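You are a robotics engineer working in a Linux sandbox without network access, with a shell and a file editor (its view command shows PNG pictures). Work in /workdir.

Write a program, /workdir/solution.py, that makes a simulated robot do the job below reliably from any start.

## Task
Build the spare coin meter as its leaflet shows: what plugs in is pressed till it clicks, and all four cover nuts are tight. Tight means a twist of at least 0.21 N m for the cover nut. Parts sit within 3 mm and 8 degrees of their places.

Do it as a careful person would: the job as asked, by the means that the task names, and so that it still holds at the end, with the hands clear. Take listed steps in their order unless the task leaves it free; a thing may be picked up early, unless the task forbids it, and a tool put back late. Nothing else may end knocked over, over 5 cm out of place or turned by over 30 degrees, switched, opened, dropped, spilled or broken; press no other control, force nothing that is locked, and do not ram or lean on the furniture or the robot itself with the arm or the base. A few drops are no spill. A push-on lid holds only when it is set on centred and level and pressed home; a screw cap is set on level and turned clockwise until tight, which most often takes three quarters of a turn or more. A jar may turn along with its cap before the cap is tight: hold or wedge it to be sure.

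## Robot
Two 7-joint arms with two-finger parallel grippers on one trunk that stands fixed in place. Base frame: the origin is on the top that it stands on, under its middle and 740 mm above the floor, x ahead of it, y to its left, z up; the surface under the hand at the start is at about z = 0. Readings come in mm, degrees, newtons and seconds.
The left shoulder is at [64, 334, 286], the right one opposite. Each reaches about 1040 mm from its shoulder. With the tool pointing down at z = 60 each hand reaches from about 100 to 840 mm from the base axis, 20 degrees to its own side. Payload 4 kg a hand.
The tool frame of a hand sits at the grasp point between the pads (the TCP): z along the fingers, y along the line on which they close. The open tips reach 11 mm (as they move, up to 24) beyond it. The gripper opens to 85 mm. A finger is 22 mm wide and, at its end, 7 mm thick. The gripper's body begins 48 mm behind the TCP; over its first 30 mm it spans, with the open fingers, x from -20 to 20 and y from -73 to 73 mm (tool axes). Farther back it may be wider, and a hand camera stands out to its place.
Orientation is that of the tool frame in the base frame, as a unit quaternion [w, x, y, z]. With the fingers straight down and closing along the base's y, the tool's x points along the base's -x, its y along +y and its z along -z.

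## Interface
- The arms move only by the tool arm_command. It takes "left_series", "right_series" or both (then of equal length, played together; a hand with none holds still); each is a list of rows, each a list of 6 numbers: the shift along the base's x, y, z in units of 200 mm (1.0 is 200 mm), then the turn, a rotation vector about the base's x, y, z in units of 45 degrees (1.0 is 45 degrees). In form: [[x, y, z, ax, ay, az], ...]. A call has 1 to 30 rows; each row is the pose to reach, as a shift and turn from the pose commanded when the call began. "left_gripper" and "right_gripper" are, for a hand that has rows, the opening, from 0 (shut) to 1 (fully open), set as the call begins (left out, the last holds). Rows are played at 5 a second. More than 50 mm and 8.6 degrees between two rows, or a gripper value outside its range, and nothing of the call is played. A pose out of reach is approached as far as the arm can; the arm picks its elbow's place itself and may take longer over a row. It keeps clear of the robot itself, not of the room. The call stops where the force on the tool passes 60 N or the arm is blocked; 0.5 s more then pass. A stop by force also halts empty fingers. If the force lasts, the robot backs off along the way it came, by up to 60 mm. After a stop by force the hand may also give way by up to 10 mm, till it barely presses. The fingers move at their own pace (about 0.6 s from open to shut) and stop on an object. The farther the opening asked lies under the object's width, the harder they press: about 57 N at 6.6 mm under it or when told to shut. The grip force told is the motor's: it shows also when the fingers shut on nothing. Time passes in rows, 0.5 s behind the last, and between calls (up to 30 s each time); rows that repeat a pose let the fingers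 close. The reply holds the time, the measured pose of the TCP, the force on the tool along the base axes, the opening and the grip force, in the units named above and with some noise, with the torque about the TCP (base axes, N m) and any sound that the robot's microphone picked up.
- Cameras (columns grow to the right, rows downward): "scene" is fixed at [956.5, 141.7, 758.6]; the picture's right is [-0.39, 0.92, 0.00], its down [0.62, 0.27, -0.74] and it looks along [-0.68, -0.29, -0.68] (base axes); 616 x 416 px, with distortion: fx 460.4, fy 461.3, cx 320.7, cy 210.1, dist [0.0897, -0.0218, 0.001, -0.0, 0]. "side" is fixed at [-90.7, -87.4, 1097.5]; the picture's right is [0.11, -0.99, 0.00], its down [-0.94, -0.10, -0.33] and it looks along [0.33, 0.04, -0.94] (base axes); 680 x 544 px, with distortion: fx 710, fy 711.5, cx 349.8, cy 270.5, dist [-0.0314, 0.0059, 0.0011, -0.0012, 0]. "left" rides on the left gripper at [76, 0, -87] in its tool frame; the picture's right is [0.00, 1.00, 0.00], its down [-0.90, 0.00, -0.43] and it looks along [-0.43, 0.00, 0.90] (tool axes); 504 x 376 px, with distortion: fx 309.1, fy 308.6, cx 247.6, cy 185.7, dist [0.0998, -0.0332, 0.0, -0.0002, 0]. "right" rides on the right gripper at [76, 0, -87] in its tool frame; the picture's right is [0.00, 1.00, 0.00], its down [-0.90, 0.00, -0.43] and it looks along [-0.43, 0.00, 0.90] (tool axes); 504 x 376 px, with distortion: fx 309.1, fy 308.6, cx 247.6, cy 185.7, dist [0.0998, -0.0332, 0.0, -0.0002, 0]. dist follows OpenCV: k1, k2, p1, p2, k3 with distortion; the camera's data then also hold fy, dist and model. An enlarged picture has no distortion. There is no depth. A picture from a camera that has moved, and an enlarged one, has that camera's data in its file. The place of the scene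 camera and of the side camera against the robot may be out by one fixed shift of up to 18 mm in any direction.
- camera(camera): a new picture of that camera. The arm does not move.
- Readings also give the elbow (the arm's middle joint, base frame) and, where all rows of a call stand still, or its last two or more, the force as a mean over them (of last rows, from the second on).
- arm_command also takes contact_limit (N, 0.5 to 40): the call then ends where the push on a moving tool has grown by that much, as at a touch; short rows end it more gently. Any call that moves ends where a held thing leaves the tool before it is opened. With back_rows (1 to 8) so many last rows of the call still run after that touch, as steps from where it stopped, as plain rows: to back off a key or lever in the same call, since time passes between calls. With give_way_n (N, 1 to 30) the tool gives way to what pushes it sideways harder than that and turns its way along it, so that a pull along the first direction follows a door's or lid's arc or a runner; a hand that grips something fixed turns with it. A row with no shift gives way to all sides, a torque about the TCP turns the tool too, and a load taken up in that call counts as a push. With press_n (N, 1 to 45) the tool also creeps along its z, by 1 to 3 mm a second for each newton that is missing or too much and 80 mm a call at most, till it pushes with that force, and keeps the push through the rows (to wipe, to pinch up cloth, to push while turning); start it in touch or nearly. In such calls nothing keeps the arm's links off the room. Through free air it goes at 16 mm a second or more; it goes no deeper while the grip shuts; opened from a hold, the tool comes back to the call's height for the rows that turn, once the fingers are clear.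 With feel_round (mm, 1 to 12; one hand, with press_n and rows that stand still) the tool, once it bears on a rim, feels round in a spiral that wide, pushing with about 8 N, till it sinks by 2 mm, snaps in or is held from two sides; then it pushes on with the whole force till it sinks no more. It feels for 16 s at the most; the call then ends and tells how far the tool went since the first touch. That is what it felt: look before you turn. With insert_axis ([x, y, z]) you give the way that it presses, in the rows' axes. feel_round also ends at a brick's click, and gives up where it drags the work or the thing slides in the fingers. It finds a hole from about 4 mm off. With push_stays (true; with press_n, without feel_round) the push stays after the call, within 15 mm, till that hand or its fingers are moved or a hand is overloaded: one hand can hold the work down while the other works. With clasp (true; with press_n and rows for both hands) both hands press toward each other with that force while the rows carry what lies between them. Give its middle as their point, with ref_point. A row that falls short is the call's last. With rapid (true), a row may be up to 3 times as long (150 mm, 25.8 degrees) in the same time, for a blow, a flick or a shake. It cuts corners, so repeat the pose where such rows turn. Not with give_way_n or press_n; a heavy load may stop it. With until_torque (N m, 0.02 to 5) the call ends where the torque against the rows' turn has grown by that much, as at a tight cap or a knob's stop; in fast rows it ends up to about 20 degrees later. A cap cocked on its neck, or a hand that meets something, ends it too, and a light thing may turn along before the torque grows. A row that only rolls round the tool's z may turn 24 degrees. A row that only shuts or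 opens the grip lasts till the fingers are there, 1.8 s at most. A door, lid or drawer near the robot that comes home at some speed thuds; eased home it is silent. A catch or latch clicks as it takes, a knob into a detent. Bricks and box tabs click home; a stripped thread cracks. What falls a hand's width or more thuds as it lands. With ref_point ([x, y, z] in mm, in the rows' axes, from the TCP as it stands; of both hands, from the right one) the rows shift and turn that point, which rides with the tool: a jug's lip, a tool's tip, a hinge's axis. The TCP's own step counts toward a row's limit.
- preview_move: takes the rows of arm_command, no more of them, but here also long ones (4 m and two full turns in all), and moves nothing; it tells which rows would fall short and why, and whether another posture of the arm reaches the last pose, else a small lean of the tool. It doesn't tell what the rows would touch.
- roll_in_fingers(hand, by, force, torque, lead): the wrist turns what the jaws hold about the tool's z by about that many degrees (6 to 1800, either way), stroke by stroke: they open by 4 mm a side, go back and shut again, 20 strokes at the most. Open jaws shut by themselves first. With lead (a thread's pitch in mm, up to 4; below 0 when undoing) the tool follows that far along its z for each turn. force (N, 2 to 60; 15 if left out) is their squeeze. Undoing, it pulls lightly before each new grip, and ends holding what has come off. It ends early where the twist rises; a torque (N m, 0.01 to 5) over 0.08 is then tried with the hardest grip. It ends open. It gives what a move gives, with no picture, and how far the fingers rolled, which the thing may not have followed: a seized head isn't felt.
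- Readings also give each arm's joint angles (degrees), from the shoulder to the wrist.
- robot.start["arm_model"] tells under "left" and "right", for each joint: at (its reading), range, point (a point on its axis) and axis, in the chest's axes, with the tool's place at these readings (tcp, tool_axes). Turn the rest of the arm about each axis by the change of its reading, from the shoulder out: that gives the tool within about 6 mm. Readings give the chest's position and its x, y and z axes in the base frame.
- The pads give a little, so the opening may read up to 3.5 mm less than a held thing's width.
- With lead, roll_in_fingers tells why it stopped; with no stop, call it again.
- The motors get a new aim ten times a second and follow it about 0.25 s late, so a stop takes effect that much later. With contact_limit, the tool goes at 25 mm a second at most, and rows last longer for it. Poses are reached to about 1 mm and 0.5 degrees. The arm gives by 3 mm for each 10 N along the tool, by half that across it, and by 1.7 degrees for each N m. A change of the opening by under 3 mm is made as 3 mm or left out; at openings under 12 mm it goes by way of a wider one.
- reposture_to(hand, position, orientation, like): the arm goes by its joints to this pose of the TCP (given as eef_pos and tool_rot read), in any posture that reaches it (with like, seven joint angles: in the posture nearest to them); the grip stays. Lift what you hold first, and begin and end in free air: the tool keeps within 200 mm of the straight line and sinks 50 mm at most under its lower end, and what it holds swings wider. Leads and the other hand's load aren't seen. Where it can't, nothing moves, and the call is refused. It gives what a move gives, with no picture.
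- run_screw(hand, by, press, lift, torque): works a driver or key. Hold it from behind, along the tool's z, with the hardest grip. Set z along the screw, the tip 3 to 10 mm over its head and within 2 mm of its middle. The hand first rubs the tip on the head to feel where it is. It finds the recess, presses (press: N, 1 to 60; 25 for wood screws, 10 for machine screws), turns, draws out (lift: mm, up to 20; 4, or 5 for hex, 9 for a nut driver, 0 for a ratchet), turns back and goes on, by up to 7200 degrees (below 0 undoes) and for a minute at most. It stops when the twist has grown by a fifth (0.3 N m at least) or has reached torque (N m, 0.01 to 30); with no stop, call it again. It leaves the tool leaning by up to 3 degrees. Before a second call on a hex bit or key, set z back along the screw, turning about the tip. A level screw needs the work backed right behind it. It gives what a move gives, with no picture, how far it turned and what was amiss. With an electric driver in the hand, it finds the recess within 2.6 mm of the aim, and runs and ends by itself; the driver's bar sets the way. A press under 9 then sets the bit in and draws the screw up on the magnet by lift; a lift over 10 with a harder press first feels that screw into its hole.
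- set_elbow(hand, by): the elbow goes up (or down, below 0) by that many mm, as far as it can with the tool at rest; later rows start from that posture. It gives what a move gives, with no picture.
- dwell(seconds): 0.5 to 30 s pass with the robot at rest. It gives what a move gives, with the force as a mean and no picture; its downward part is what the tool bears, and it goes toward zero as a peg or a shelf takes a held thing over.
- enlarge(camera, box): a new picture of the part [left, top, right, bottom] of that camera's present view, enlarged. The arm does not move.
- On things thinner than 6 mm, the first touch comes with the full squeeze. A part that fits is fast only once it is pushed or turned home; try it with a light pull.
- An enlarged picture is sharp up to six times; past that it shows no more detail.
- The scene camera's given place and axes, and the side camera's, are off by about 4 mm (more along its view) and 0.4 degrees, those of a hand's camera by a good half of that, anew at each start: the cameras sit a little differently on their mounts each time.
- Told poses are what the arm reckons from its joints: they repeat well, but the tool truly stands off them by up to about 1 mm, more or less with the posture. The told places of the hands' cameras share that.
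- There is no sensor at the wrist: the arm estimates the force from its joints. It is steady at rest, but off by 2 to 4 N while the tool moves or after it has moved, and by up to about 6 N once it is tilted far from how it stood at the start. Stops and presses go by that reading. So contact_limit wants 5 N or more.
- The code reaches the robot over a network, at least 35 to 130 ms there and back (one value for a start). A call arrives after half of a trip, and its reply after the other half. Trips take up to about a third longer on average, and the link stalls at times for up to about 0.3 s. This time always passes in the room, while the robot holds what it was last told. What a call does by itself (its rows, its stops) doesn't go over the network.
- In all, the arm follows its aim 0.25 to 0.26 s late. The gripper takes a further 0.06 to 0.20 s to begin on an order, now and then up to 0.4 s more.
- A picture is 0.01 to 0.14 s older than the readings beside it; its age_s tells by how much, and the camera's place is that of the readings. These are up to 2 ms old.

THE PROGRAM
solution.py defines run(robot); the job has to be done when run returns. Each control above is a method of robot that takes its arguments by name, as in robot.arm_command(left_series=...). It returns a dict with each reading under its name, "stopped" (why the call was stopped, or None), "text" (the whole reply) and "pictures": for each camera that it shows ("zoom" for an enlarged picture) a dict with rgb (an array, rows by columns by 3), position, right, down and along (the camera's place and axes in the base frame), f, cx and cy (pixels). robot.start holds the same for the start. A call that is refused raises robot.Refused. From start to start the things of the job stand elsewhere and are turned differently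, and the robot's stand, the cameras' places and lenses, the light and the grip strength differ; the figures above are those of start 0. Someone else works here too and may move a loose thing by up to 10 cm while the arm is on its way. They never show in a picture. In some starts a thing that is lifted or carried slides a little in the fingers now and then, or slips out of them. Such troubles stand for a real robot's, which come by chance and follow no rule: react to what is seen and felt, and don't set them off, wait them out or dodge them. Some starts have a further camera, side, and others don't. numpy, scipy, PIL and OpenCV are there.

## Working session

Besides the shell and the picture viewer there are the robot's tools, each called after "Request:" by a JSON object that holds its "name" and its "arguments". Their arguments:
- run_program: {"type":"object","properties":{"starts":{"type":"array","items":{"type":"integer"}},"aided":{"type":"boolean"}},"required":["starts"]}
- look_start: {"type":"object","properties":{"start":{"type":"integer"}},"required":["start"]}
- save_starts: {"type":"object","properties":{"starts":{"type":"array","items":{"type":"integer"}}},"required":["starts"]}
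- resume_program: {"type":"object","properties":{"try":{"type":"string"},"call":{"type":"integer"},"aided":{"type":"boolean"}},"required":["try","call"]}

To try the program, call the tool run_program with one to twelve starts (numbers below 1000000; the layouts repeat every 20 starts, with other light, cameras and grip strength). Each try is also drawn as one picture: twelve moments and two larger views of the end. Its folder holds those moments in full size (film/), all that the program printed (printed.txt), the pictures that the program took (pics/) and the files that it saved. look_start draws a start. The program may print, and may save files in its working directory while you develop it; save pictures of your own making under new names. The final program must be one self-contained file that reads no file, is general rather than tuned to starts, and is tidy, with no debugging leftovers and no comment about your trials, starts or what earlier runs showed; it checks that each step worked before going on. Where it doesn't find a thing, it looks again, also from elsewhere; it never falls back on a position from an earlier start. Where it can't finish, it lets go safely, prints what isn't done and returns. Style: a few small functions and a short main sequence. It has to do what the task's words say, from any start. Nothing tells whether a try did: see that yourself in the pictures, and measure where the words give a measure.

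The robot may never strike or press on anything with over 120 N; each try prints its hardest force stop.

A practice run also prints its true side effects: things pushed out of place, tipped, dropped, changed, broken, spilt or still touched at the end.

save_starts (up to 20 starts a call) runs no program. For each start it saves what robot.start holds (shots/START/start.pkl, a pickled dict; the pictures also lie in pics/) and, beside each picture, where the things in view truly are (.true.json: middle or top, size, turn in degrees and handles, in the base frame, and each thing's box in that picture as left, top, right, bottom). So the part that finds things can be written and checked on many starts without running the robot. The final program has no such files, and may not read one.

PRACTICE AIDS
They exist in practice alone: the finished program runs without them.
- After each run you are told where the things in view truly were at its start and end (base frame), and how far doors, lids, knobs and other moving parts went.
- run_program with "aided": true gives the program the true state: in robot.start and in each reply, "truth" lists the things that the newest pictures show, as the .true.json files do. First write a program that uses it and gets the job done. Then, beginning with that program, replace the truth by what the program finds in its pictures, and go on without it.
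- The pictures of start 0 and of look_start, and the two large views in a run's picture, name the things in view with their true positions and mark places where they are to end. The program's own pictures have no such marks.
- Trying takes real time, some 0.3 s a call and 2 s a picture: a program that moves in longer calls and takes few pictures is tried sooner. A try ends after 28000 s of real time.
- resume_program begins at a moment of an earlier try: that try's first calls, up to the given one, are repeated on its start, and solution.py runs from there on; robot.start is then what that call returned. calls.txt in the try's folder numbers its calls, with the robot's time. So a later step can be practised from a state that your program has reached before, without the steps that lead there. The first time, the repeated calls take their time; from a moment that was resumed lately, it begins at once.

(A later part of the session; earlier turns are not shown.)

```bash
cd /workdir && cat src/*.py
```

```text
import functools
import itertools

import cv2
import numpy as np
from scipy.spatial.transform import Rotation

X, Y, Z = np.eye(3)


class Trouble(Exception):
    """A step did not work out."""


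# ---------------------------------------------------------------- geometry (mm, degrees, 4 x 4 poses)

def unit(v):
    return v / (np.linalg.norm(v, axis=-1, keepdims=True) + 1e-12)


def shift(x=0.0, y=0.0, z=0.0):
    T = np.eye(4)
    T[:3, 3] = x, y, z
    return T


def turn(axis, degrees=1.0):
    T = np.eye(4)
    T[:3, :3] = Rotation.from_rotvec(np.multiply(axis, degrees), degrees=True).as_matrix()
    return T


def rotation_vector(T):
    return Rotation.from_matrix(T[:3, :3]).as_rotvec(degrees=True)


def angle(a, b):
    return np.degrees(np.arccos(np.clip(np.sum(unit(a) * unit(b), -1), -1, 1)))


def swing(a, b):
    """The least turn that takes direction a to direction b."""
    return turn(unit(np.cross(a, b)), angle(a, b))


def heading(v):
    return np.degrees(np.arctan2(v[1], v[0]))


def wrap(degrees):
    return (degrees + 180) % 360 - 180


def inverse(T):
    return np.linalg.inv(T)


def carry(T, points):
    return points @ T[:3, :3].T + T[:3, 3]


def at(T, point):
    """The orientation of T at another place."""
    return shift(*(point - T[:3, 3])) @ T


def mismatch(A, B):
    """Distance and angle between two poses."""
    return np.linalg.norm(A[:3, 3] - B[:3, 3]), np.linalg.norm(rotation_vector(inverse(A) @ B))


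# ---------------------------------------------------------------- shapes

class Shape:
    """A rigid thing: solids (boxes, cylinders, tubes) that hide and block, and points along its edges."""

    def __init__(self, frames=(), sizes=(), edges=(), kinds=()):
        self.frames = np.reshape(frames, (-1, 4, 4))   # pose of each solid
        self.sizes = np.reshape(sizes, (-1, 6))        # half sizes, half sizes of the bore, is it round
        self.edges = np.reshape(edges, (-1, 4, 3))     # point, tangent, normals of the two faces
        self.kinds = np.reshape(kinds, (-1, 2))        # fillet radius, does it show only as an outline

    def __add__(self, other):
        return Shape(*(np.concatenate(pair) for pair in zip(vars(self).values(), vars(other).values())))

    def moved(self, T):
        edges = self.edges @ T[:3, :3].T
        edges[:, 0] += T[:3, 3]
        return Shape(T @ self.frames, self.sizes, edges, self.kinds)

    def near(self, points, margin):
        """Only the solids within the margin of the box round these points."""
        reach = np.einsum("mij,mj->mi", np.abs(self.frames[:, :3, :3]), self.sizes[:, :3]) + margin
        middle = self.frames[:, :3, 3]
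        keep = ((middle + reach > points.min(0)) & (middle - reach < points.max(0))).all(1)
        return Shape(self.frames[keep], self.sizes[keep])

    def local(self, points):
        return (points - self.frames[:, None, :3, 3]) @ self.frames[:, :3, :3]

    def distance(self, points):
        """How far each point is from the nearest solid, up to 30 mm; below 0 inside one."""
        solids = self.near(points, 30)
        p, size = np.abs(solids.local(points)), solids.sizes[:, None]
        across = np.where(size[..., 5:] > 0, np.hypot(p[..., :1], p[..., 1:2]), p[..., :2])
        bore = np.where(size[..., 3] > 0, (size[..., 3:5] - across).min(-1), -np.inf)
        gap = np.maximum(np.maximum((across - size[..., :2]).max(-1), p[..., 2] - size[..., 2]), bore)
        return gap.min(0, initial=30)

    def hides(self, points, eye):
        """Which points a solid hides from the eye."""
        solids = self.near(np.vstack([points, eye]), 0)
        p, size = solids.local(points), solids.sizes[:, None]
        ray = unit(solids.local(eye[None]) - p) + 1e-9

        def span(half):
            ends = np.stack([(-half - p) / ray, (half - p) / ray])
            low, high = ends.min(0), ends.max(0)
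            a, b = (ray[..., :2] ** 2).sum(-1), (p * ray)[..., :2].sum(-1)
            root = np.sqrt(np.maximum(b * b - a * ((p[..., :2] ** 2).sum(-1) - half[..., 0] ** 2), 0))
            is_round = size[..., 5] > 0
            return (np.maximum(low[..., 2], np.where(is_round, (-b - root) / a, low[..., :2].max(-1))),
                    np.minimum(high[..., 2], np.where(is_round, (root - b) / a, high[..., :2].min(-1))))

        enter, leave = span(size[..., :3] - 0.25)
        bore_in, bore_out = span(np.concatenate([size[..., 3:5] + 0.25, size[..., 2:3]], -1))
        enter = np.maximum(enter, 0)
        through_bore = (size[..., 3] > 0) & (bore_in <= enter) & (bore_out >= leave)
        return ((leave > enter) & ~through_bore).any(0)

    def outline(self, eye):
        """Points and tangents of the edges that face the eye, and which edges these are."""
        point, tangent, n1, n2 = self.edges.transpose(1, 0, 2)
        fillet, smooth = self.kinds.T
        sight = unit(eye - point)
        front1, front2 = (n1 * sight).sum(1) > 0, (n2 * sight).sum(1) > 0
        side = unit(np.cross(tangent, sight))
        side *= np.sign((side * (n1 + n2)).sum(1, keepdims=True))
        bulge = np.where((front1 != front2)[:, None], side, unit(n1 + n2)) - (n1 + n2)
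        keep = (front1 != front2) | (front1 & (smooth == 0))
        return (point + fillet[:, None] * bulge)[keep], tangent[keep], keep


def loft(*levels, x=0.0, y=0.0, fillet=0.0, step=2.0):
    """A shape from its cross sections, (x size, y size, z) or (diameter, z): up the outside, then down a bore."""
    is_round = len(levels[0]) == 2
    rings = np.array([(level[0] / 2, level[-2] / 2, level[-1]) for level in levels])
    profile = np.vstack([rings[0] * Z, rings, rings[-1] * Z])
    count = 4 * int(np.clip(rings[:, 0].max() * 1.6 / step, 4, 12)) if is_round else 4
    outs = [turn(Z, 360 * k / count)[:3, 0] for k in range(count)]
    edges, kinds, frames, sizes = [], [], [], []

    def normal(i, k):
        rise, out = profile[i + 1] - profile[i], outs[k % count]
        return unit(out * rise[2] - Z * (rise[:2] @ out[:2] ** 2))

    def corner(i, k):
        out = outs[k % count] + outs[(k + 1) % count]
        return ((unit(out) if is_round else out) + Z) * profile[i]

    def add(a, b, n1, n2, smooth=False):
        n = max(1, round((np.linalg.norm(b - a) - 2 * fillet) / step))
        if smooth or abs(n1 @ n2) < 0.99 or len(levels) == 1:
            a, b = a + unit(b - a) * fillet, b - unit(b - a) * fillet
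            edges.extend((a + (b - a) * (j + 0.5) / n, unit(b - a), n1, n2) for j in range(n))
            kinds.extend([(0, 1) if smooth else (fillet, 0)] * n)

    for k, i in itertools.product(range(count), range(1, len(profile) - 1)):
        add(corner(i, k - 1), corner(i, k), normal(i - 1, k), normal(i, k))
        if profile[i + 1, 2] > profile[i, 2]:
            add(corner(i, k), corner(i + 1, k), normal(i, k), normal(i, k + 1), is_round)
    bore = rings[-1, :2] * (rings[-1, 2] < rings[:, 2].max())
    for low, high in zip(rings, rings[1:]):
        if high[2] > low[2]:
            frames.append(shift(z=(low[2] + high[2]) / 2))
            sizes.append([*(np.minimum(low, high)[:2] - 0.2 * fillet), (high[2] - low[2]) / 2, *bore, is_round])
    return Shape(frames, sizes, edges, kinds).moved(shift(x, y))


def block(x_size, y_size, bottom, top, **more):
    return loft((x_size, y_size, bottom), (x_size, y_size, top), **more)


def rod(diameter, bottom, top, **more):
    return loft((diameter, bottom), (diameter, top), **more)


def union(shapes):
    return sum(shapes, Shape())


# ---------------------------------------------------------------- the meter, as its leaflet shows it

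def collar(x_size, y_size, wall, bottom, top, chamfer=0, **more):
    a, b = x_size - 2 * wall, y_size - 2 * wall
    mouth = [(a + 2 * chamfer, b + 2 * chamfer, top)] * (chamfer > 0) + [(a, b, top - chamfer)]
    return loft((x_size, y_size, bottom), (x_size, y_size, top), *mouth, (a, b, bottom), **more)


def module(body, plug, top):
    """A plug-in module: a body on a chamfered plug."""
    (a, b, height), (pa, pb, length) = body, plug
    return block(a, b, length, height, fillet=1.4) + loft((pa - 3, pb - 3, 0), (pa, pb, 1.5), (pa, pb, length)) + top


STUDS = [(x, y) for x in (-87, 87) for y in (-97, 97)]
PINS = [(-68, -43), (68, -43), (-68, 43)]

SHAPES = {
    "case": union([
        loft((200, 220, 0), (200, 220, 49), (191.8, 211.8, 49), (191.8, 211.8, 5), step=5), Shape(shift(z=2.5), (98, 108, 2.5, 0, 0, 0)),
        *(rod(18, 5, 48.7, x=x, y=y, step=3) + rod(5.5, 48.7, 66.7, x=x, y=y, step=3) for x, y in STUDS),
        *(rod(9.2, 5, 13, x=x, y=y + 52) for x, y in PINS + [(68, 43)]), *(rod(4, 13, 22, x=x, y=y + 52) for x, y in PINS),
        collar(48, 32, 3, 5, 16.8, x=-50, y=-28, step=3), collar(29.3, 19.3, 4.5, 5, 14.7, x=22, y=-28, step=3),
        collar(118.3, 48, 3.1, 5, 14.7, y=-77.9, step=3)]),
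    "board": union([
        block(150, 100, 0, 1.6, step=3), *(loft((6.2, 1.6), x=x, y=y) for x, y in PINS),
        collar(26, 32, 3.75, 1.6, 9.7, 1.2, x=-48, y=-16), collar(34, 24, 3.75, 1.6, 9.7, 1.2, x=48, y=-16),
        collar(50, 22, 3.75, 1.6, 9.7, 1.2, y=32), loft((20, 1.6), (20, 9.7), (14.7, 9.7), (12.4, 8.5), (12.4, 1.6), x=-48, y=28),
        block(30, 26, 1.6, 25.4, y=-14, fillet=0.6), block(15, 29, 1.6, 26.2, y=-14, fillet=1.5),
        rod(10.5, 1.6, 40, x=50, y=30), rod(5.5, 40, 51, x=50, y=30)]),
    "cover": union([
        block(200, 220, 0, 3, step=5), *(loft((7, 3), x=x, y=y) for x, y in STUDS), loft((47.2, 17.2, 3), y=84),
        loft((14.3, 3), x=50, y=82), loft((38, 14.2, 3), x=-50, y=-28), block(59, 13, 3, 21.7, y=4, fillet=1.5)]),
    "timer": module((32, 22, 30), (26, 16, 7), loft((26, 16, 30))),
    "relay": module((24, 30, 30), (18, 24, 7), loft((18, 24, 30))),
    "fuse": rod(18, 7, 27, fillet=1) + loft((9, 0), (12, 1.5), (12, 7)),
    "display": module((52, 22, 30), (42, 14, 7), loft((46, 16, 30))),
    "sensor": module((28, 16, 27), (20, 10, 9), block(24, 3.5, 27, 28.4)),
    "chute": loft((37, 21, 0), (40, 24, 1.5), (40, 24, 35)) + loft((38, 20, 35), (38, 20, 38), (34, 14, 38), (31, 9, 35)),
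    "token box": collar(110, 40, 3, 0, 40) + block(6, 34, 3, 40) + block(104, 34, 0, 3),
    "nut": rod(16, 0, 4) + loft((27, 4), (27, 14), (8, 14), (6.5, 13), fillet=0.5),
    "mouthpiece": block(37, 13.5, 0, 7) + loft((48, 22, 7), (48, 22, 17), (36, 10, 17), (30, 4, 14)),
    "cap": rod(24, 0, 15, fillet=1.5),
}


# ---------------------------------------------------------------- seeing

class View:
    """An undistorted picture, its camera's pose, and what of the hand stands in front of it."""

    def __init__(self, picture, mount, blind):
        self.told = np.eye(4)
        self.told[:3] = np.transpose([picture[k] for k in ("right", "down", "along", "position")])
        self.pose, self.blind = self.told @ mount, blind
        self.f, self.centre = picture["f"], np.array([picture["cx"], picture["cy"]])
        self.rgb = picture["rgb"]
        self.size = np.array(self.rgb.shape[1::-1])
        fine, broad = (cv2.GaussianBlur(self.rgb.astype(np.float32), (0, 0), blur) for blur in (0.9, 5))
        self.slopes = [cv2.Sobel(fine, -1, *order, scale=1 / 8) / (broad + 25) for order in ((1, 0), (0, 1))]

    @property
    def eye(self):
        return self.pose[:3, 3]

    def project(self, points):
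        """Pixels of the points, and the pixels per mm there."""
        p = (points - self.eye) @ self.pose[:3, :3]
        scale = self.f / np.maximum(p[..., 2], 1)
        return p[..., :2] * scale[..., None] + self.centre, scale

    def sees(self, points, others):
        pixels = self.project(points)[0]
        seen = ((pixels > 3) & (pixels < self.size - 4)).all(1)
        if seen.any():
            seen[seen] = ~(self.blind + others).hides(points[seen], self.eye)
        return seen

    def match(self, points, tangents, reach):
        """For each point of an edge: the picture's edge nearby, as a direction, a distance along it and a weight."""
        pixels, scale = self.project(points)
        along = unit(self.project(points + tangents)[0] - pixels)
        across = along[:, ::-1] * (1, -1)
        span = int(reach * scale.mean() + 2.5)
        steps = np.arange(-span, span + 1)
        grid = (pixels[:, None] + steps[:, None] * across[:, None]).astype(np.float32)
        gx, gy = (cv2.remap(g, grid, None, cv2.INTER_LINEAR) for g in self.slopes)
        crossing, running = (np.linalg.norm(gx * d[:, :1, None] + gy * d[:, 1:, None], axis=2) for d in (across, along))
        before, here, after = crossing[:, :-2], crossing[:, 1:-1], crossing[:, 2:]
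        strength = np.maximum(here - 2.5 * running[:, 1:-1], 0) * (here >= before) * (here > after)
        offset = (steps[1:-1] + 0.5 * (after - before) / np.maximum(2 * here - before - after, 1e-6) * (strength > 0))
        offset = offset / scale[:, None]
        weight = strength ** 2 / (strength ** 2 + 0.015 ** 2)
        best = np.argmax(weight * strength ** 0.15 * np.exp(-2 * (offset / (reach + 1 / scale.mean())) ** 2), 1)
        rows = np.arange(len(points))
        direction = unit(np.cross(tangents, points - self.eye))
        direction *= np.sign(((direction @ self.pose[:3, :2]) * across).sum(1, keepdims=True))
        return direction, offset[rows, best], weight[rows, best]

    def edge_maps(self, pixel, slack):
        """How clearly an edge runs within the slack of each place, for 12 directions, in pixels of the given size."""
        gx, gy = self.slopes
        xx, xy, yy = ((a * b).sum(2) for a, b in ((gx, gx), (gx, gy), (gy, gy)))
        maps = []
        for a in np.radians(np.arange(12) * 15):
            running = xx * np.cos(a) ** 2 + xy * np.sin(2 * a) + yy * np.sin(a) ** 2
            strength = np.maximum(np.sqrt(np.abs(xx + yy - running)) - 2.5 * np.sqrt(np.abs(running)), 0)
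            clear = cv2.blur((strength ** 2 / (strength ** 2 + 0.015 ** 2)).astype(np.float32), (2, 2))
            clear = cv2.GaussianBlur(cv2.dilate(clear, disc(slack * pixel)), (0, 0), 0.6 * slack * pixel)
            maps.append(cv2.resize(clear, None, fx=1 / pixel, fy=1 / pixel, interpolation=cv2.INTER_AREA))
        return np.array(maps)


def disc(radius):
    return cv2.getStructuringElement(cv2.MORPH_ELLIPSE, (2 * round(radius) + 1,) * 2)


def visible_edges(shape, T, view, others):
    """The shape cut down to the edges that this view can show."""
    placed = shape.moved(T)
    points, tangents, keep = placed.outline(view.eye)
    keep[keep] = view.sees(points, placed + others) & (angle(tangents, points - view.eye) % 165 > 15)
    return Shape(edges=shape.edges[keep], kinds=shape.kinds[keep])


def edge_equations(edges, T, view, reach):
    """Weighted equations for the small move of the shape (turn about its origin, shift) that the view asks for."""
    points, tangents, _ = edges.moved(T).outline(view.eye)
    if len(points) == 0:
        return np.zeros((0, 6)), np.zeros(0), np.zeros(0)
    direction, offset, weight = view.match(points, tangents, reach)
    tolerance = max(0.4 * reach, 0.8 / view.project(T[:3, 3])[1])
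    weight = weight / (1 + (offset / tolerance) ** 4)
    return np.hstack([np.cross(points - T[:3, 3], direction) * np.pi / 180, direction]), offset, weight


def nudge(T, step):
    return at(turn(step[:3]) @ T, T[:3, 3] + step[3:])


def fit(shape, T, views, others=Shape(), reaches=(4, 2.5, 1.5, 0.8), stiffness=np.zeros((6, 6))):
    """Moves the shape onto the edges in the views. Gives its pose, the share of its edges found, and their number."""
    moved = np.zeros(6)
    for reach in reaches:
        seen = [visible_edges(shape, T, view, others) for view in views]
        for _ in range(3):
            J, offset, weight = map(np.concatenate, zip(*(edge_equations(e, T, v, reach) for e, v in zip(seen, views))))
            step = np.linalg.solve((J.T * weight) @ J + stiffness + 0.2 * np.eye(6), J.T @ (weight * offset) - stiffness @ moved)
            T, moved = nudge(T, step), moved + step
    return T, weight.sum() / (len(weight) + 10), len(weight)


def calibrate(shape, T, views):
    """How the camera really sits on its mount, from views of one shape from several sides."""
    mount, moved = inverse(views[0].told) @ views[0].pose, np.zeros(12)
    stiffness = np.diag([0.0] * 6 + [30.0] * 3 + [0.3] * 3)
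    for reach in (6, 6, 4, 4, 3, 2, 2, 1.5, 1.5, 1, 1, 1):
        rows = []
        for view in views:
            J, offset, weight = edge_equations(visible_edges(shape, T, view, Shape()), T, view, reach)
            about_eye = J[:, :3] + np.cross(T[:3, 3] - view.eye, J[:, 3:]) * np.pi / 180
            rows.append((np.hstack([J, -about_eye @ view.pose[:3, :3], -J[:, 3:] @ view.pose[:3, :3]]), offset, weight))
        J, offset, weight = map(np.concatenate, zip(*rows))
        step = np.linalg.solve((J.T * weight) @ J + stiffness + 0.2 * np.eye(12), J.T @ (weight * offset) - stiffness @ moved)
        T, mount, moved = nudge(T, step[:6]), mount @ nudge(np.eye(4), step[6:]), moved + step
        for view in views:
            view.pose = view.told @ mount
    return T, mount


def sphere(count):
    """Directions spread evenly over a sphere."""
    z = 1 - (2 * np.arange(count) + 1) / count
    a = np.arange(count) * np.pi * (3 - 5 ** 0.5)
    return np.stack([np.sqrt(1 - z * z) * np.cos(a), np.sqrt(1 - z * z) * np.sin(a), z], 1)


SIGHTS = sphere(250)


@functools.cache
def aspects(shape):
    """A thinned copy of the shape's edges, and which of them show from each direction."""
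    every = 1 + len(shape.edges) // 400
    pick = (shape.kinds[:, 1] > 0) | (np.arange(len(shape.edges)) % every == 0)
    thin = Shape(shape.frames, shape.sizes, shape.edges[pick], shape.kinds[pick])
    shown = []
    for sight in SIGHTS:
        points, _, keep = thin.outline(300 * sight)
        keep[keep] = ~thin.hides(points, 300 * sight) & (np.random.default_rng(0).random(len(points)) < np.where(thin.kinds[keep, 1] > 0, 1 / every, 2))
        shown.append((points[keep[thin.outline(300 * sight)[2]]], thin.edges[keep, 1]))
    return shown


def search(shape, turns, middle, span, views, cell=1.5, count=8):
    """The likeliest poses of the shape, among these orientations and the places within the span of the middle."""
    steps = [np.arange(-s, s + 0.1, cell) for s in span]
    moves = np.stack(np.meshgrid(*steps), -1).reshape(-1, 3)
    tables = []
    for view in views:
        centre, scale = view.project(middle)
        pixel = scale * cell
        lookup = np.rint((view.project(middle + moves)[0] - centre) / pixel).astype(int)
        wide = np.abs(lookup).max()
        maps = np.pad(view.edge_maps(pixel, 0.5) - 0.45, ((0, 0), (wide, wide), (wide, wide)))
        windows = np.lib.stride_tricks.sliding_window_view((maps * 100).astype(np.int16), (2 * wide + 1,) * 2, (1, 2))
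        tables.append((view, pixel, windows, (lookup + wide) @ (1, 2 * wide + 1)))
    found = []
    for R in turns:
        T, score = at(R, middle), 0
        for view, pixel, windows, lookup in tables:
            points, tangents = aspects(shape)[np.argmax(SIGHTS @ carry(inverse(T), view.eye))]
            pixels = view.project(carry(T, points))[0]
            way = np.rint(heading((view.project(carry(T, points + tangents))[0] - pixels).T) / 15).astype(int) % 12
            u, v = np.clip(np.rint((pixels + 0.5) / pixel - 0.5), 0, np.array(windows.shape[2:0:-1]) - 1).astype(int).T
            score = score + windows[way, v, u].sum(0, dtype=np.int16).ravel()[lookup].astype(int)
        lowest = carry(T, shape.edges[:, 0])[:, 2].min()
        score = np.where(lowest + moves[:, 2] > -4, score, -10 ** 6)
        found.append((score.max(), shift(*moves[score.argmax()]) @ T))
    best = []
    for _, T in sorted(found, key=lambda pair: -pair[0]):
        if len(best) < count and all(mismatch(T, other)[0] > 5 or mismatch(T, other)[1] > 22 for other in best):
            best.append(T)
    return best


# ---------------------------------------------------------------- the arms

DOWN = turn(X, 180)                                              # tool pointing down, its camera on the +x side
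CAMERA = shift(76, 0, -86) @ turn(Y, -25.52) @ turn(Z, 90)       # a hand camera in its tool's frame
WRIST = 310                                                      # from the wrist's centre to the TCP
OPEN = 85


def tip_depth(width):
    """How far the finger tips reach beyond the TCP."""
    return np.sqrt(57.15 ** 2 - (width / 2 - 4.9) ** 2) - 32.3


@functools.cache
def hand_shape(width, camera=True):
    tip = tip_depth(width)
    parts = [block(22, 7, tip - 37.5, tip, y=side * (width / 2 + 3.5), step=3) for side in (-1, 1)]
    parts += [block(15, 7, tip - 45, tip - 6.5, y=side * (width / 2 + 10.5), step=4) for side in (-1, 1)]
    parts += [block(32, width + 70, tip - 56, tip - 42, step=8), block(39, 0.6 * width + 104, tip - 72, tip - 56, step=8),
              block(40, 0.3 * width + 128, -100, tip - 72, step=10), rod(80, -160, -98, step=10),
              rod(94, -WRIST, -160, step=20), block(26, 40, -123, -83, x=-42, step=8)]
    if camera:
        parts += [block(38, 26, -26, 1, step=8).moved(CAMERA), block(36, 16, -128, -105, x=55, step=8)]
    return union(parts)


def rows_to(start, poses):
    """The rows of arm_command that lead through these poses."""
    rows, last = [], np.zeros(3)
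    for T in poses:
        v = rotation_vector(T @ inverse(start))
        last = min((v + k * 360 * unit(v) for k in (-1, 0, 1)), key=lambda w: np.linalg.norm(w - last))
        rows.append([*((T[:3, 3] - start[:3, 3]) / 200).tolist(), *(last / 45).tolist()])
    return rows


def straight(A, B, step=45.0):
    """Poses along the straight way from A to B."""
    distance, degrees = mismatch(A, B)
    count = int(max(distance / step, degrees / 8)) + 1
    v = rotation_vector(B @ inverse(A))
    return [at(turn(v, k / count) @ A, A[:3, 3] + (B[:3, 3] - A[:3, 3]) * k / count) for k in range(1, count + 1)]


class Arm:
    def __init__(self, robot, name):
        self.robot, self.name, self.reply = robot, name, robot.start
        self.side = 1 if name == "left" else -1
        self.shoulder = np.array([60.0, 330 * self.side, 286])
        self.mount = np.eye(4)

    def read(self, key):
        return self.reply[f"{self.name}_{key}"]

    @property
    def tool(self):
        T = shift(*self.read("eef_pos"))
        T[:3, :3] = Rotation.from_quat(np.roll(self.read("tool_rot"), -1)).as_matrix()
        return T

    def posture(self, T):
        """A tool pose as the wrist's bearing and radius, the TCP's height, two leans and the twist."""
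        wrist = carry(T, -WRIST * Z) - self.shoulder
        local = turn(Z, -heading(wrist)) @ T
        lean = swing(-Z, local[:3, 2])
        twist = heading((inverse(lean @ DOWN) @ local)[:3, 0])
        return np.array([heading(wrist), np.hypot(*wrist[:2]), T[2, 3], *rotation_vector(lean)[:2], twist])

    def pose(self, bearing, radius, height, lean_x=0, lean_y=0, twist=0):
        T = turn(Z, bearing) @ turn([lean_x, lean_y, 0]) @ DOWN @ turn(Z, twist)
        x, y, _ = self.shoulder + radius * turn(Z, bearing)[:3, 0] + WRIST * T[:3, 2]
        return shift(x, y, height) @ T

    def reaches(self, T):
        bearing, radius, *_, twist = self.posture(T)
        stretch = np.linalg.norm(carry(T, -WRIST * Z) - self.shoulder)
        return 250 < stretch < 722 and radius > 150 and abs(twist) < 160 and -165 < bearing * self.side < 120

    def route(self, T, start=None):
        """Poses that swing the arm round its shoulder to T, without winding the wrist through its end stop."""
        a, b = self.posture(self.tool if start is None else start), self.posture(T)
        if start is None:
            joints = self.read("joint angles")
            wound = (joints[4] + joints[6]) * self.side
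            a[5] = wound + wrap(a[5] - wound)
        for count in itertools.count(1):
            poses = [self.pose(*(a + (b - a) * k / count)) for k in range(count + 1)]
            if all(distance < 47 and degrees < 8.2 for distance, degrees in map(mismatch, poses, poses[1:])):
                return poses[1:]

    def play(self, poses, width=None, **options):
        """Moves through the poses. Gives the reason if the move was stopped."""
        if width is not None:
            options[f"{self.name}_gripper"] = float(width) / OPEN
        for first in range(0, len(poses), 30):
            rows = rows_to(self.tool, poses[first:first + 30])
            self.reply = self.robot.arm_command(**{f"{self.name}_series": rows}, **options)
            if self.reply["stopped"]:
                return self.reply["stopped"]

    def viewpoint(self, target, bearing, slant, distance):
        """The easiest tool pose that has the camera there, seen from the target, and the target in its picture."""
        outward = turn(Z, heading(target - self.shoulder))
        sight = -(outward @ turn(Z, bearing) @ turn(Y, slant))[:3, 2]
        camera = outward @ DOWN @ CAMERA
        seen = sight @ camera[:3, :3]
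        camera = swing(camera[:3, :3] @ np.append(np.clip(seen[:2] / seen[2], (-0.25, -0.25), (0.25, -0.05)), 1), sight) @ camera
        return at(camera, target - distance * sight) @ inverse(CAMERA)

    def picture(self, target=None, size=None):
        """A view from where the hand is: all of it, or enlarged to show so many mm round the target."""
        lens = self.robot.start["pictures"][self.name]
        full = np.array(lens["rgb"].shape[1::-1])
        low, high = full * 0, full
        if target is not None:
            p = carry(inverse(self.tool @ CAMERA @ self.mount), target)
            bend = 1 + lens["dist"][0] * (p[:2] @ p[:2]) / p[2] ** 2
            half = np.clip(size / 2 * lens["f"] / p[2] / full[1], 1 / 12, 1 / 2) * full
            middle = np.clip(p[:2] / p[2] * lens["f"] * bend + (lens["cx"], lens["cy"]), half, full - half)
            low, high = middle - half, middle + half
        reply = self.robot.enlarge(camera=self.name, box=[round(v) for v in (*low, *high)])
        return View(reply["pictures"]["zoom"], self.mount, hand_shape(round(self.read("width")), False).moved(self.tool))
```

```bash
cd /workdir && cat dev/e_lib.py dev/e_q.py dev/e_m3.py dev/pr.sh dev/dv.py mk.sh; tail -30 runs/013_start23/calls.txt
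```

```text
import pickle, time
np.set_printoptions(precision=2, suppress=True, linewidth=200)
NAMES = {'spare meter case': 'case', 'circuit board': 'board', 'meter cover': 'cover', 'timer module': 'timer', 'relay': 'relay', 'meter fuse': 'fuse', 'display module': 'display', 'coin sensor': 'sensor', 'coin chute': 'chute', 'token box': 'token box', 'cover nut': 'nut', 'coin mouthpiece': 'mouthpiece', 'start button cap': 'cap'}
FLAT = np.array([[0, 0, 1, 11], [1, 0, 0, 0], [0, 1, 0, 0], [0, 0, 0, 1.]])
STRIPS = union(loft((5.15, 34.1, 0), x=s * 46.92, y=-7.85, step=1) for s in (-1, 1)).moved(FLAT)
LOG = []
def say(arm, what):
    r = arm.reply
    print(what, '|', r['time_s'], arm.tool[:3, 3], 'F', arm.read('contact_force'), 'M', arm.read('moment'), 'w', arm.read('width'), arm.read('grasp_force'), [l[:330] for l in r['text'].split('\n') if not l.startswith(('left_', 'right_', 'chest', 'time_s'))])
def snap(arm, key, *a):
    v = arm.picture(*a)
    LOG.append((key, dict(rgb=v.rgb, f=v.f, cx=v.centre[0], cy=v.centre[1], right=v.told[:3,0], down=v.told[:3,1], along=v.told[:3,2], position=v.told[:3,3], tool=arm.tool, width=arm.read('width'), hand=arm.name, mount=arm.mount)))
    return v
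def go(arm, T):
    s = arm.play(arm.route(T) + [T])
    d, g = mismatch(arm.tool, T)
    if s or d > 3 or g > 1.5: print('short', arm.name, s, round(d), round(g), arm.posture(T).round(), arm.read('joint angles'))
def fingers(arm):
    views = [snap(arm, 'finger', carry(arm.tool, np.array([0, side * 46, -5.])), 55) for side in (-1, 1)]
    for v in views: v.pose, v.blind = CAMERA.copy(), Shape()
    best = max((fit(STRIPS, shift(*(CAMERA[:3, :3] @ d)), views, reaches=(1.5, 1, .5, .3), stiffness=np.diag([1e6] * 3 + [0] * 3)) for d in itertools.product((-2, 0, 2), (-2, 0, 2), (-8, -4, 0, 4, 8))), key=lambda f: f[1])
    arm.mount = inverse(CAMERA) @ inverse(best[0]) @ CAMERA
    print('mount', arm.name, arm.mount[:3, 3], best[1])
def truth(robot):
    out = {}
    for t in robot.start['truth']:
        n = NAMES.get(t['name'])
        if n: out.setdefault(n, []).append(shift(*t['centre']) @ turn(Z, t['yaw']) @ shift(z=-t['size'][2] / 2))
    return out
def look(arm, name, T, size, dist, others=Shape(), sides=((-90, 25), (0, 20), (90, 25))):
    P = carry(T, SHAPES[name].edges[:, 0].mean(0)); views = []
    for az, off in sides:
        go(arm, arm.viewpoint(P, az, off, dist))
        views.append(snap(arm, name, P, size))
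    F, share, n = fit(SHAPES[name], T, views, others, reaches=(2, 1.5, 1, .7))
    print(name, F[:3, 3], rotation_vector(F), 'moved', (F - T)[:3, 3], round(share, 2), n)
    for v in views:
        G, s2, _ = fit(SHAPES[name], F, [v], others, reaches=(1, .7))
        print('     single', (G - F)[:3, 3], rotation_vector(G @ inverse(F)), round(s2, 2))
    return F
def exact(arm, T, tries=4):
    for _ in range(tries):
        arm.play(straight(arm.tool, T) + [T])
        print('     err', (arm.tool - T)[:3, 3], rotation_vector(arm.tool @ inverse(T)))
        d, g = mismatch(arm.tool, T)
        if d < .5 and g < .2: break
def run(robot):
    L = Arm(robot, 'left')
    print([t for t in robot.start.get('truth', []) if t['name'] == 'cover nut'])
    say(L, 'start')
    L.play([L.tool] * 5, 0); say(L, 'shut')
    for k in range(22):
        L.play([L.tool @ turn(Z, a) for a in (1.5, 3, 3, 3, 3)]); say(L, f'turn {heading(L.tool[:3, 0]):.1f}')
    L.play([L.tool] * 2, 45); say(L, 'open')
    L.play(straight(L.tool, shift(z=100) @ L.tool))
    print(robot.camera(camera='left')['truth'])
def top(arm, T, ways, x, y, tipz, w):
    return min((shift(x, y, tipz + tip_depth(w)) @ turn(Z, a) @ DOWN for a in ways), key=lambda G: max(abs(arm.posture(t @ G)[5]) for t in T))
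def pick(arm, name, T, G, w, size):
    go(arm, shift(z=90) @ T @ G)
    arm.play(straight(arm.tool, shift(z=25) @ T @ G) + [shift(z=25) @ T @ G], w + 16)
    arm.play(straight(arm.tool, T @ G, 5), contact_limit=15); say(arm, 'down')
    arm.play([arm.tool], 0); say(arm, 'shut')
    arm.play(straight(arm.tool, shift(z=110) @ arm.tool, 15)); say(arm, 'lift')
    v = snap(arm, 'held' + name, carry(arm.tool @ inverse(G), SHAPES[name].edges[:, 0].mean(0)), size)
    tool = v.told @ inverse(CAMERA)
    F, share, n = fit(SHAPES[name], tool @ inverse(G), [v], reaches=(2, 1.5, 1, .7, .5), stiffness=np.diag([20, 20, 20, 3, 3, 3.]))
    H = inverse(F) @ tool
    print('held', name, (inverse(G) @ H)[:3, 3], rotation_vector(inverse(G) @ H), round(share, 2), n)
    return H, shift(*(arm.tool - tool)[:3, 3])
def put(arm, name, seat, H, off, w, gap, **how):
    P = off @ seat @ H
    go(arm, shift(z=90) @ P)
    exact(arm, shift(z=gap) @ P, 2)
    snap(arm, 'over' + name)
    arm.play([arm.tool] * 12, **how); say(arm, 'press'); print('     off', (arm.tool - P)[:3, 3])
    snap(arm, 'in' + name)
def leave(arm, w):
    arm.play([arm.tool], w + 10); say(arm, 'open')
    arm.play(straight(arm.tool, shift(z=90) @ arm.tool, 15))
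def run(robot):
    L, R = Arm(robot, 'left'), Arm(robot, 'right')
    W = truth(robot); tilt = {NAMES[t['name']]: t['tilt'] for t in robot.start['truth']}
    one = tilt['sensor'] == 0
    near = ((-80, 30), (80, 30))
    try:
        go(L, L.pose(60, 330, 300))
        go(R, R.pose(20, 330, 280))
        fingers(R)
        board = look(R, 'board', W['board'][0], 170, 260, sides=near)
        case = look(R, 'case', W['case'][0], 290, 300)
        seat = case @ shift(0, 52, 14.7)
        G = top(R, (board, seat), (90, -90), 0, -14, 6, 30)
        H, off = pick(R, 'board', board, G, 30, 400)
        put(R, 'board', seat, H, off, 30, 12, press_n=20); leave(R, 30)
        board = look(R, 'board', seat, 170, 260, SHAPES['case'].moved(case), sides=near)
        for name, seat, ways, w, tipz, gap, force in (
                ('relay', board @ shift(-48, -16, 2.6), (90, -90), 24, 14, 10, 45),
                ('chute', case @ shift(-50, -28, 6), (0, 180), 24, 20, 15, 20)):
            if tilt[name]: continue
            R.play([R.tool], 85)
            T = look(R, name, W[name][0], 80, 240, sides=near)
            G = top(R, (T, seat), ways, 0, 0, tipz, w)
            H, off = pick(R, name, T, G, w, 60)
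            put(R, name, seat, H, off, w, gap, press_n=force)
            leave(R, w)
        R.play([R.tool], 85)
        go(R, R.pose(-50, 330, 300))
        go(L, L.pose(0, 330, 280)); fingers(L)
        cover = look(L, 'cover', W['cover'][0], 290, 330)
        case = look(L, 'case', case, 290, 300, SHAPES['board'].moved(board))
        seat = case @ shift(z=49.5)
        G = top(L, (cover, seat), (0, 180), 0, 4, 6, 13)
        H, off = pick(L, 'cover', cover, G, 13, 400)
        put(L, 'cover', seat, H, off, 13, 22, press_n=15)
        L.play([L.tool] * 10, press_n=25); say(L, 'again'); print('     off', (L.tool - off @ seat @ H)[:3, 3])
        leave(L, 13)
        L.play([L.tool], 85)
        cover = look(L, 'cover', seat, 290, 330)
        print('cover in case', (inverse(case) @ cover)[:3, 3])
        T = max(W['nut'], key=lambda T: np.linalg.norm(T[:2, 3] - (60, 330)))
        if not one:
            T = look(L, 'nut', T, 70, 240, sides=near)
            seat = cover @ shift(87, -97, 3)
            T = at(turn(Z, L.posture(T @ DOWN)[0]), T[:3, 3]); seat = at(turn(Z, L.posture(seat @ DOWN)[0]), seat[:3, 3])
            G = top(L, (T, seat), (0,), 0, 0, 3, 27)
            H, off = pick(L, 'nut', T, G, 27, 60)
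            if L.read('width') > 5:
                put(L, 'nut', seat, H, off, 27, 18, press_n=8)
                for k in range(3):
                    L.reply = robot.roll_in_fingers(hand='left', by=1800, torque=0.3, lead=1.0); say(L, 'roll')
                    print('     off', (L.tool - off @ seat @ H)[:3, 3], L.read('joint angles'))
                    snap(L, 'rolled', seat[:3, 3], 70)
                leave(L, 27)
        for name, seat, ways, w, tipz, gap in (('mouthpiece', cover @ shift(-50, -28, -4), (0, 180), 22, 8.5, 10), ('cap', cover @ shift(50, 82, 3), (0, 180), 24, 3, 17)):
            L.play([L.tool], 85)
            T = look(L, name, W[name][0], 80, 240, sides=((-130, 30), (130, 30)))
            if name == 'cap': T = at(seat, T[:3, 3])
            G = top(L, (T, seat), ways, 0, 0, tipz, w)
            H, off = pick(L, name, T, G, w, 60)
            put(L, name, seat, H, off, w, gap, press_n=45)
            leave(L, w)
            L.play([L.tool], 85)
            T = look(L, name, seat, 80, 240, sides=near)
            print('seated', (inverse(cover) @ T)[:3, 3])
    finally:
        pickle.dump(LOG, open('log.pkl', 'wb'))
#!/bin/bash
grep -v -e single -e '^down' -e '^lift' -e '^open' -e ' err ' $1/printed.txt | sed -e 's/"\(right\|left\) joints allow[^"]*"//' | cut -c1-${2:-400}
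import sys,glob,pickle,time
for f in sorted(glob.glob('/workdir/src/*.py')):
    exec(compile(open(f).read(),f,'exec'))
np.set_printoptions(precision=2,suppress=True,linewidth=160)
def draw(view,shape,T,others=None,sc=1,col=(255,0,255),im=None):
    if im is None: im=cv2.resize((255*(view.rgb[:,:,::-1]/255.)**0.7).astype('u1'),None,fx=sc,fy=sc,interpolation=cv2.INTER_CUBIC)
    e=visible_edges(shape,T,view,others or Shape())
    p,t,_=e.moved(T).outline(view.eye)
    for u in view.project(p)[0]:
        u=(u+.5)*sc-.5
        cv2.circle(im,(int(round(u[0]*8)),int(round(u[1]*8))),8,col,-1,cv2.LINE_AA,3)
    return im
def grid(ims,nc):
    ims=list(ims); ims+=[ims[0]*0]*(-len(ims)%nc)
    return np.vstack([np.hstack(ims[i:i+nc]) for i in range(0,len(ims),nc)])
def rect(view,T,z,xr,yr,s,g=10):
    U,V=np.meshgrid(np.arange(xr[0],xr[1],1/s),np.arange(yr[1],yr[0],-1/s))
    px=view.project(carry(T,np.stack([U,V,U*0+z],-1)))[0].astype('f4')
    im=cv2.remap(view.rgb,px,None,cv2.INTER_CUBIC)
    im=(255*(im/255.)**0.7).astype('u1')[:,:,::-1].copy()
    ov=im.copy()
    for u in range(int(np.ceil(xr[0]/g)*g),int(xr[1]),g): cv2.line(ov,(int((u-xr[0])*s),0),(int((u-xr[0])*s),5000),(0,255,255),1)
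    for v in range(int(np.ceil(yr[0]/g)*g),int(yr[1]),g): cv2.line(ov,(0,int((yr[1]-v)*s)),(5000,int((yr[1]-v)*s)),(0,255,255),1)
    im=cv2.addWeighted(im,.75,ov,.25,0)
    for u in range(int(np.ceil(xr[0]/g/2)*g*2),int(xr[1]),2*g): cv2.putText(im,str(u),(int((u-xr[0])*s),12),0,.4,(0,0,255))
    for v in range(int(np.ceil(yr[0]/g/2)*g*2),int(yr[1]),2*g): cv2.putText(im,str(v),(0,int((yr[1]-v)*s)),0,.4,(0,0,255))
    return im
#!/bin/bash
cd /workdir
cat src/*.py "$@" > solution.py
134 377.4 s arm_command
135 378.6 s arm_command
136 382.4 s arm_command
137 382.4 s enlarge
138 384.7 s arm_command
139 384.8 s enlarge
140 385.6 s arm_command
141 390.5 s arm_command
142 390.6 s enlarge
143 392.3 s arm_command
144 392.4 s enlarge
145 394.5 s arm_command
146 395.7 s arm_command
147 397.5 s arm_command
148 398.7 s arm_command
149 400.9 s arm_command
150 400.9 s enlarge
151 403.4 s arm_command
152 404.5 s arm_command
153 405.5 s arm_command
154 405.6 s enlarge
155 408.6 s arm_command
156 408.7 s enlarge
157 410.6 s arm_command
158 412.6 s arm_command
159 413.8 s arm_command
160 416.1 s arm_command
161 416.2 s enlarge
162 418.2 s arm_command
163 418.3 s enlarge
```

Request:
{"name": "resume_program", "arguments": {"try": "013_start23", "call": 112, "aided": true}}

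```text
start 23: the program ran to its end; ended at 385 s after 26 calls; force stops 0; side effects: none; picture: runs/015_start23/film.png
truly, at the start (base frame, mm): spare meter case middle [383.0, 145.0, 34.0], turned -93.0 degrees; circuit board middle [461.0, -78.0, 43.0], turned -90.0 degrees; coin chute middle [553.0, -205.0, 12.0], turned -53.0 degrees; token box middle [362.0, -58.0, 29.0], turned -90.0 degrees; meter cover middle [403.0, 410.0, 32.0], turned -90.0 degrees; relay middle [297.0, -25.0, 24.0], turned -90.0 degrees; timer module middle [297.0, -95.0, 24.0], turned -90.0 degrees; display module middle [299.0, -155.0, 20.0], turned -86.0 degrees; meter fuse middle [365.0, -220.0, 23.0], turned -90.0 degrees; coin sensor middle [467.0, -192.0, 17.0], turned 24.0 degrees; cover nut middle [110.0, 402.0, 7.0], turned 14.0 degrees; cover nut middle [285.0, 558.0, 7.0], turned 123.0 degrees; cover nut middle [232.0, 390.0, 16.0], turned -172.0 degrees; cover nut middle [201.0, 331.0, 11.0], turned 39.0 degrees; start button cap middle [182.0, -136.0, 8.0], turned 47.0 degrees; coin mouthpiece middle [214.0, -228.0, 18.0], turned 99.0 degrees
truly, at the end (base frame, mm): spare meter case middle [382.0, 145.0, 34.0], turned -93.0 degrees; circuit board middle [435.0, 142.0, 40.0], turned -93.0 degrees; coin chute middle [553.0, -205.0, 12.0], turned -53.0 degrees; token box middle [362.0, -58.0, 29.0], turned -90.0 degrees; meter cover middle [384.0, 144.0, 61.0], turned -93.0 degrees; relay middle [421.0, 191.0, 33.0], turned -93.0 degrees; timer module middle [297.0, -95.0, 24.0], turned -90.0 degrees; display module middle [299.0, -155.0, 20.0], turned -86.0 degrees; meter fuse middle [365.0, -220.0, 23.0], turned -90.0 degrees; coin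 sensor middle [467.0, -192.0, 17.0], turned 24.0 degrees; cover nut middle [110.0, 402.0, 7.0], turned 14.0 degrees; cover nut middle [281.0, 63.0, 61.0], turned 120.0 degrees; cover nut middle [232.0, 390.0, 16.0], turned -172.0 degrees; cover nut middle [201.0, 331.0, 11.0], turned 38.0 degrees; start button cap middle [182.0, -136.0, 8.0], turned 47.0 degrees; coin mouthpiece middle [214.0, -228.0, 18.0], turned 99.0 degrees
1.8  63.1  80.5] F [0.3, -2.9, 1.7] M [0.28, -0.34, 0.55] w 27.5 48.4 ["left joints allow a turn about the tool's z of: [110.0, -360.0]"]
open | 383.3 [281.2  63.4  81.3] F [0.5, 1.0, 1.3] M [-0.24, 0.03, 0.08] w 45.5 0.1 ["left joints allow a turn about the tool's z of: [110.0, -360.0]"]
[{'name': 'spare meter case', 'centre': [382.0, 145.0, 34.0], 'size': [200.0, 220.0, 67.0], 'yaw': -93.0, 'tilt': 0, 'foot_top_z': [0.0, 67.0]}, {'name': 'circuit board', 'centre': [435.0, 142.0, 40.0], 'size': [150.0, 100.0, 51.0], 'yaw': -93.0, 'tilt': 0, 'foot_top_z': [14.0, 65.0]}, {'name': 'coin chute', 'centre': [553.0, -205.0, 12.0], 'size': [40.0, 24.0, 38.0], 'yaw': -53.0, 'tilt': 90, 'foot_top_z': [0.0, 24.0]}, {'name': 'token box', 'centre': [362.0, -58.0, 29.0], 'size': [110.0, 40.0, 40.0], 'yaw': -90.0, 'tilt': 0, 'foot_top_z': [9.0, 49.0]}, {'name': 'meter cover', 'centre': [384.0, 144.0, 61.0], 'size': [200.0, 220.0, 22.0], 'yaw': -93.0, 'tilt': 0, 'foot_top_z': [50.0, 72.0]}, {'name': 'relay', 'centre': [421.0, 191.0, 33.0], 'size': [24.0, 30.0, 30.0], 'yaw': -93.0, 'tilt': 0, 'foot_top_z': [18.0, 48.0]}, {'name': 'timer module', 'centre': [297.0, -95.0, 24.0], 'size': [32.0, 22.0, 30.0], 'yaw': -90.0, 'tilt': 0, 'foot_top_z': [9.0, 39.0]}, {'name': 'display module', 'centre': [299.0, -155.0, 20.0], 'size': [52.0, 22.0, 30.0], 'yaw': -86.0, 'tilt':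 90, 'foot_top_z': [9.0, 31.0]}, {'name': 'meter fuse', 'centre': [365.0, -220.0, 23.0], 'size': [18.0, 18.0, 27.0], 'yaw': -90.0, 'tilt': 0, 'foot_top_z': [9.0, 36.0]}, {'name': 'coin sensor', 'centre': [467.0, -192.0, 17.0], 'size': [28.0, 16.0, 28.0], 'yaw': 24.0, 'tilt': 90, 'foot_top_z': [9.0, 25.0]}, {'name': 'cover nut', 'centre': [110.0, 402.0, 7.0], 'size': [28.0, 27.0, 14.0], 'yaw': 14.0, 'tilt': 0, 'foot_top_z': [0.0, 14.0]}, {'name': 'cover nut', 'centre': [281.0, 63.0, 61.0], 'size': [28.0, 27.0, 14.0], 'yaw': 120.0, 'tilt': 0, 'foot_top_z': [54.0, 68.0]}, {'name': 'cover nut', 'centre': [232.0, 390.0, 16.0], 'size': [28.0, 27.0, 14.0], 'yaw': -172.0, 'tilt': 0, 'foot_top_z': [9.0, 23.0]}, {'name': 'cover nut', 'centre': [201.0, 331.0, 11.0], 'size': [28.0, 27.0, 14.0], 'yaw': 38.0, 'tilt': 39, 'foot_top_z': [-7.0, 28.0]}, {'name': 'start button cap', 'centre': [182.0, -136.0, 8.0], 'size': [24.0, 24.0, 15.0], 'yaw': 47.0, 'tilt': 0, 'foot_top_z': [0.0, 15.0]}, {'name': 'coin mouthpiece', 'centre': [214.0, -228.0, 18.0], 'size': [48.0, 22.0, 17.0], 'yaw': 99.0, 'tilt': 0, 'foot_top_z': [9.0, 26.0]}]
```

```bash
cd /workdir && dev/pr.sh runs/015_start23 200 | head -32; dev/pr.sh runs/013_start23 600 | grep -A1 '^roll'
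```

```text
[{'name': 'cover nut', 'centre': [110.0, 402.0, 7.0], 'size': [28.0, 27.0, 14.0], 'yaw': 14.0, 'tilt': 0, 'foot_top_z': [0.0, 14.0]}, {'name': 'cover nut', 'centre': [281.0, 63.0, 61.0], 'size': [28.0
start | 345.3 [281.3  62.8  81.1] F [-1.2, -1.9, 0.0] M [0.27, -0.23, 0.02] w 40.9 0.0 ['fingers rolled: 553.0', 'strokes: 6', 'stopped: the twist at the wrist rose to the torque asked for']
shut | 347.3 [281.3  62.9  81.1] F [-0.8, -1.9, -0.2] M [0.19, -0.38, 0.03] w 26.8 48.5 []
turn -117.3 | 348.9 [281.3  62.9  81.1] F [-0.6, 0.9, 3.7] M [0.05, 0.05, 0.5] w 26.8 49.0 []
turn -120.2 | 350.4 [281.4  63.   81.1] F [-0.1, 1.6, 0.5] M [-0.23, 0.1, 0.17] w 26.8 48.5 []
turn -123.0 | 352.0 [281.4  63.   81.1] F [0.8, 0.1, 0.5] M [0.12, 0.15, 0.31] w 26.8 49.0 []
turn -126.3 | 353.6 [281.4  63.1  81. ] F [-1.6, 2.2, 3.0] M [-0.54, -0.28, 0.46] w 26.8 48.9 []
turn -129.1 | 355.2 [281.3  63.1  81. ] F [0.7, 1.7, 1.5] M [-0.46, 0.07, 0.4] w 27.2 49.2 []
turn -132.0 | 356.8 [281.5  63.2  81. ] F [1.1, 1.9, 2.3] M [-0.05, 0.28, 0.51] w 27.2 48.9 []
turn -135.0 | 358.4 [281.5  63.5  80.9] F [-2.2, 0.9, -0.8] M [-0.43, -0.47, 0.41] w 27.2 49.0 []
turn -138.2 | 359.9 [281.4  63.3  80.8] F [0.3, 2.6, 1.3] M [-0.63, 0.0, 0.3] w 27.5 48.8 []
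turn -141.2 | 361.5 [281.5  63.4  80.7] F [1.1, 1.9, -0.2] M [-0.11, -0.12, 0.5] w 27.5 49.2 []
turn -144.5 | 363.1 [281.1  63.   80.7] F [-1.2, 0.4, 2.1] M [0.13, 0.1, 0.41] w 28.1 49.3 []
turn -147.4 | 364.7 [281.6  63.3  80.7] F [-1.5, -1.0, 2.0] M [-0.25, -0.15, 0.38] w 28.1 48.5 []
turn -150.6 | 366.3 [281.5  63.3  80.6] F [0.1, 1.6, 2.0] M [-0.02, 0.04, 0.38] w 28.1 49.1 []
turn -153.8 | 367.9 [281.9  63.4  80.6] F [0.8, 0.3, 0.7] M [-0.24, -0.13, 0.22] w 27.5 49.1 []
turn -156.7 | 369.4 [281.3  63.1  80.6] F [0.1, 2.1, 4.2] M [0.0, 0.09, 0.18] w 27.5 49.1 []
turn -160.0 | 371.0 [281.3  63.2  80.6] F [-1.1, 1.2, 1.2] M [0.05, -0.11, 0.08] w 27.2 49.2 []
turn -163.0 | 372.6 [281.   63.   80.6] F [-0.7, -0.8, 0.0] M [0.06, -0.05, 0.17] w 26.8 48.7 []
turn -165.3 | 374.2 [281.2  63.1  80.7] F [-1.6, -0.3, -0.5] M [-0.26, -0.46, 0.25] w 26.8 48.9 []
turn -168.2 | 375.8 [281.6  63.2  80.6] F [-0.6, 2.6, 2.5] M [-0.69, -0.24, 0.32] w 26.8 48.6 []
turn -171.2 | 377.4 [281.5  63.1  80.6] F [0.2, 0.6, 1.3] M [-0.5, -0.39, 0.57] w 27.2 48.4 []
turn -174.2 | 378.9 [281.4  63.1  80.6] F [-2.2, 1.4, 4.7] M [-0.33, -0.28, 0.59] w 27.2 48.4 []
turn -177.4 | 380.5 [281.5  63.1  80.6] F [-0.8, -0.5, 1.5] M [0.11, -0.18, 0.62] w 27.5 49.0 []
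turn 179.7 | 382.1 [281.8  63.1  80.5] F [0.3, -2.9, 1.7] M [0.28, -0.34, 0.55] w 27.5 48.4 []
[{'name': 'spare meter case', 'centre': [382.0, 145.0, 34.0], 'size': [200.0, 220.0, 67.0], 'yaw': -93.0, 'tilt': 0, 'foot_top_z': [0.0, 67.0]}, {'name': 'circuit board', 'centre': [435.0, 142.0, 40.0
roll | 211.7 [281.3  62.8  85.6] F [-1.0, 1.1, 2.4] M [-0.14, -0.05, 0.07] w 40.9 0.0 ['fingers rolled: 950.0', 'strokes: 6']
     off [-3.12  0.9   6.77] [4.7, 53.2, -75.0, 121.0, 62.2, 61.6, 167.1]
roll | 283.2 [281.3  62.5  82.3] F [-1.4, 0.9, 1.8] M [-0.21, -0.21, 0.08] w 40.9 0.1 ['fingers rolled: 890.0', 'strokes: 6']
     off [-3.12  0.6   3.47] [5.9, 48.7, -69.4, 122.2, 60.2, 54.7, 159.7]
roll | 345.3 [281.4  62.9  81. ] F [-1.2, -1.9, 0.0] M [0.27, -0.23, 0.02] w 40.9 0.1 ['fingers rolled: 553.0', 'strokes: 6', 'stopped: the twist at the wrist rose to the torque asked for']
     off [-3.02  1.    2.17] [27.9, 30.3, -30.9, 123.0, 29.7, 33.2, 34.6]
```

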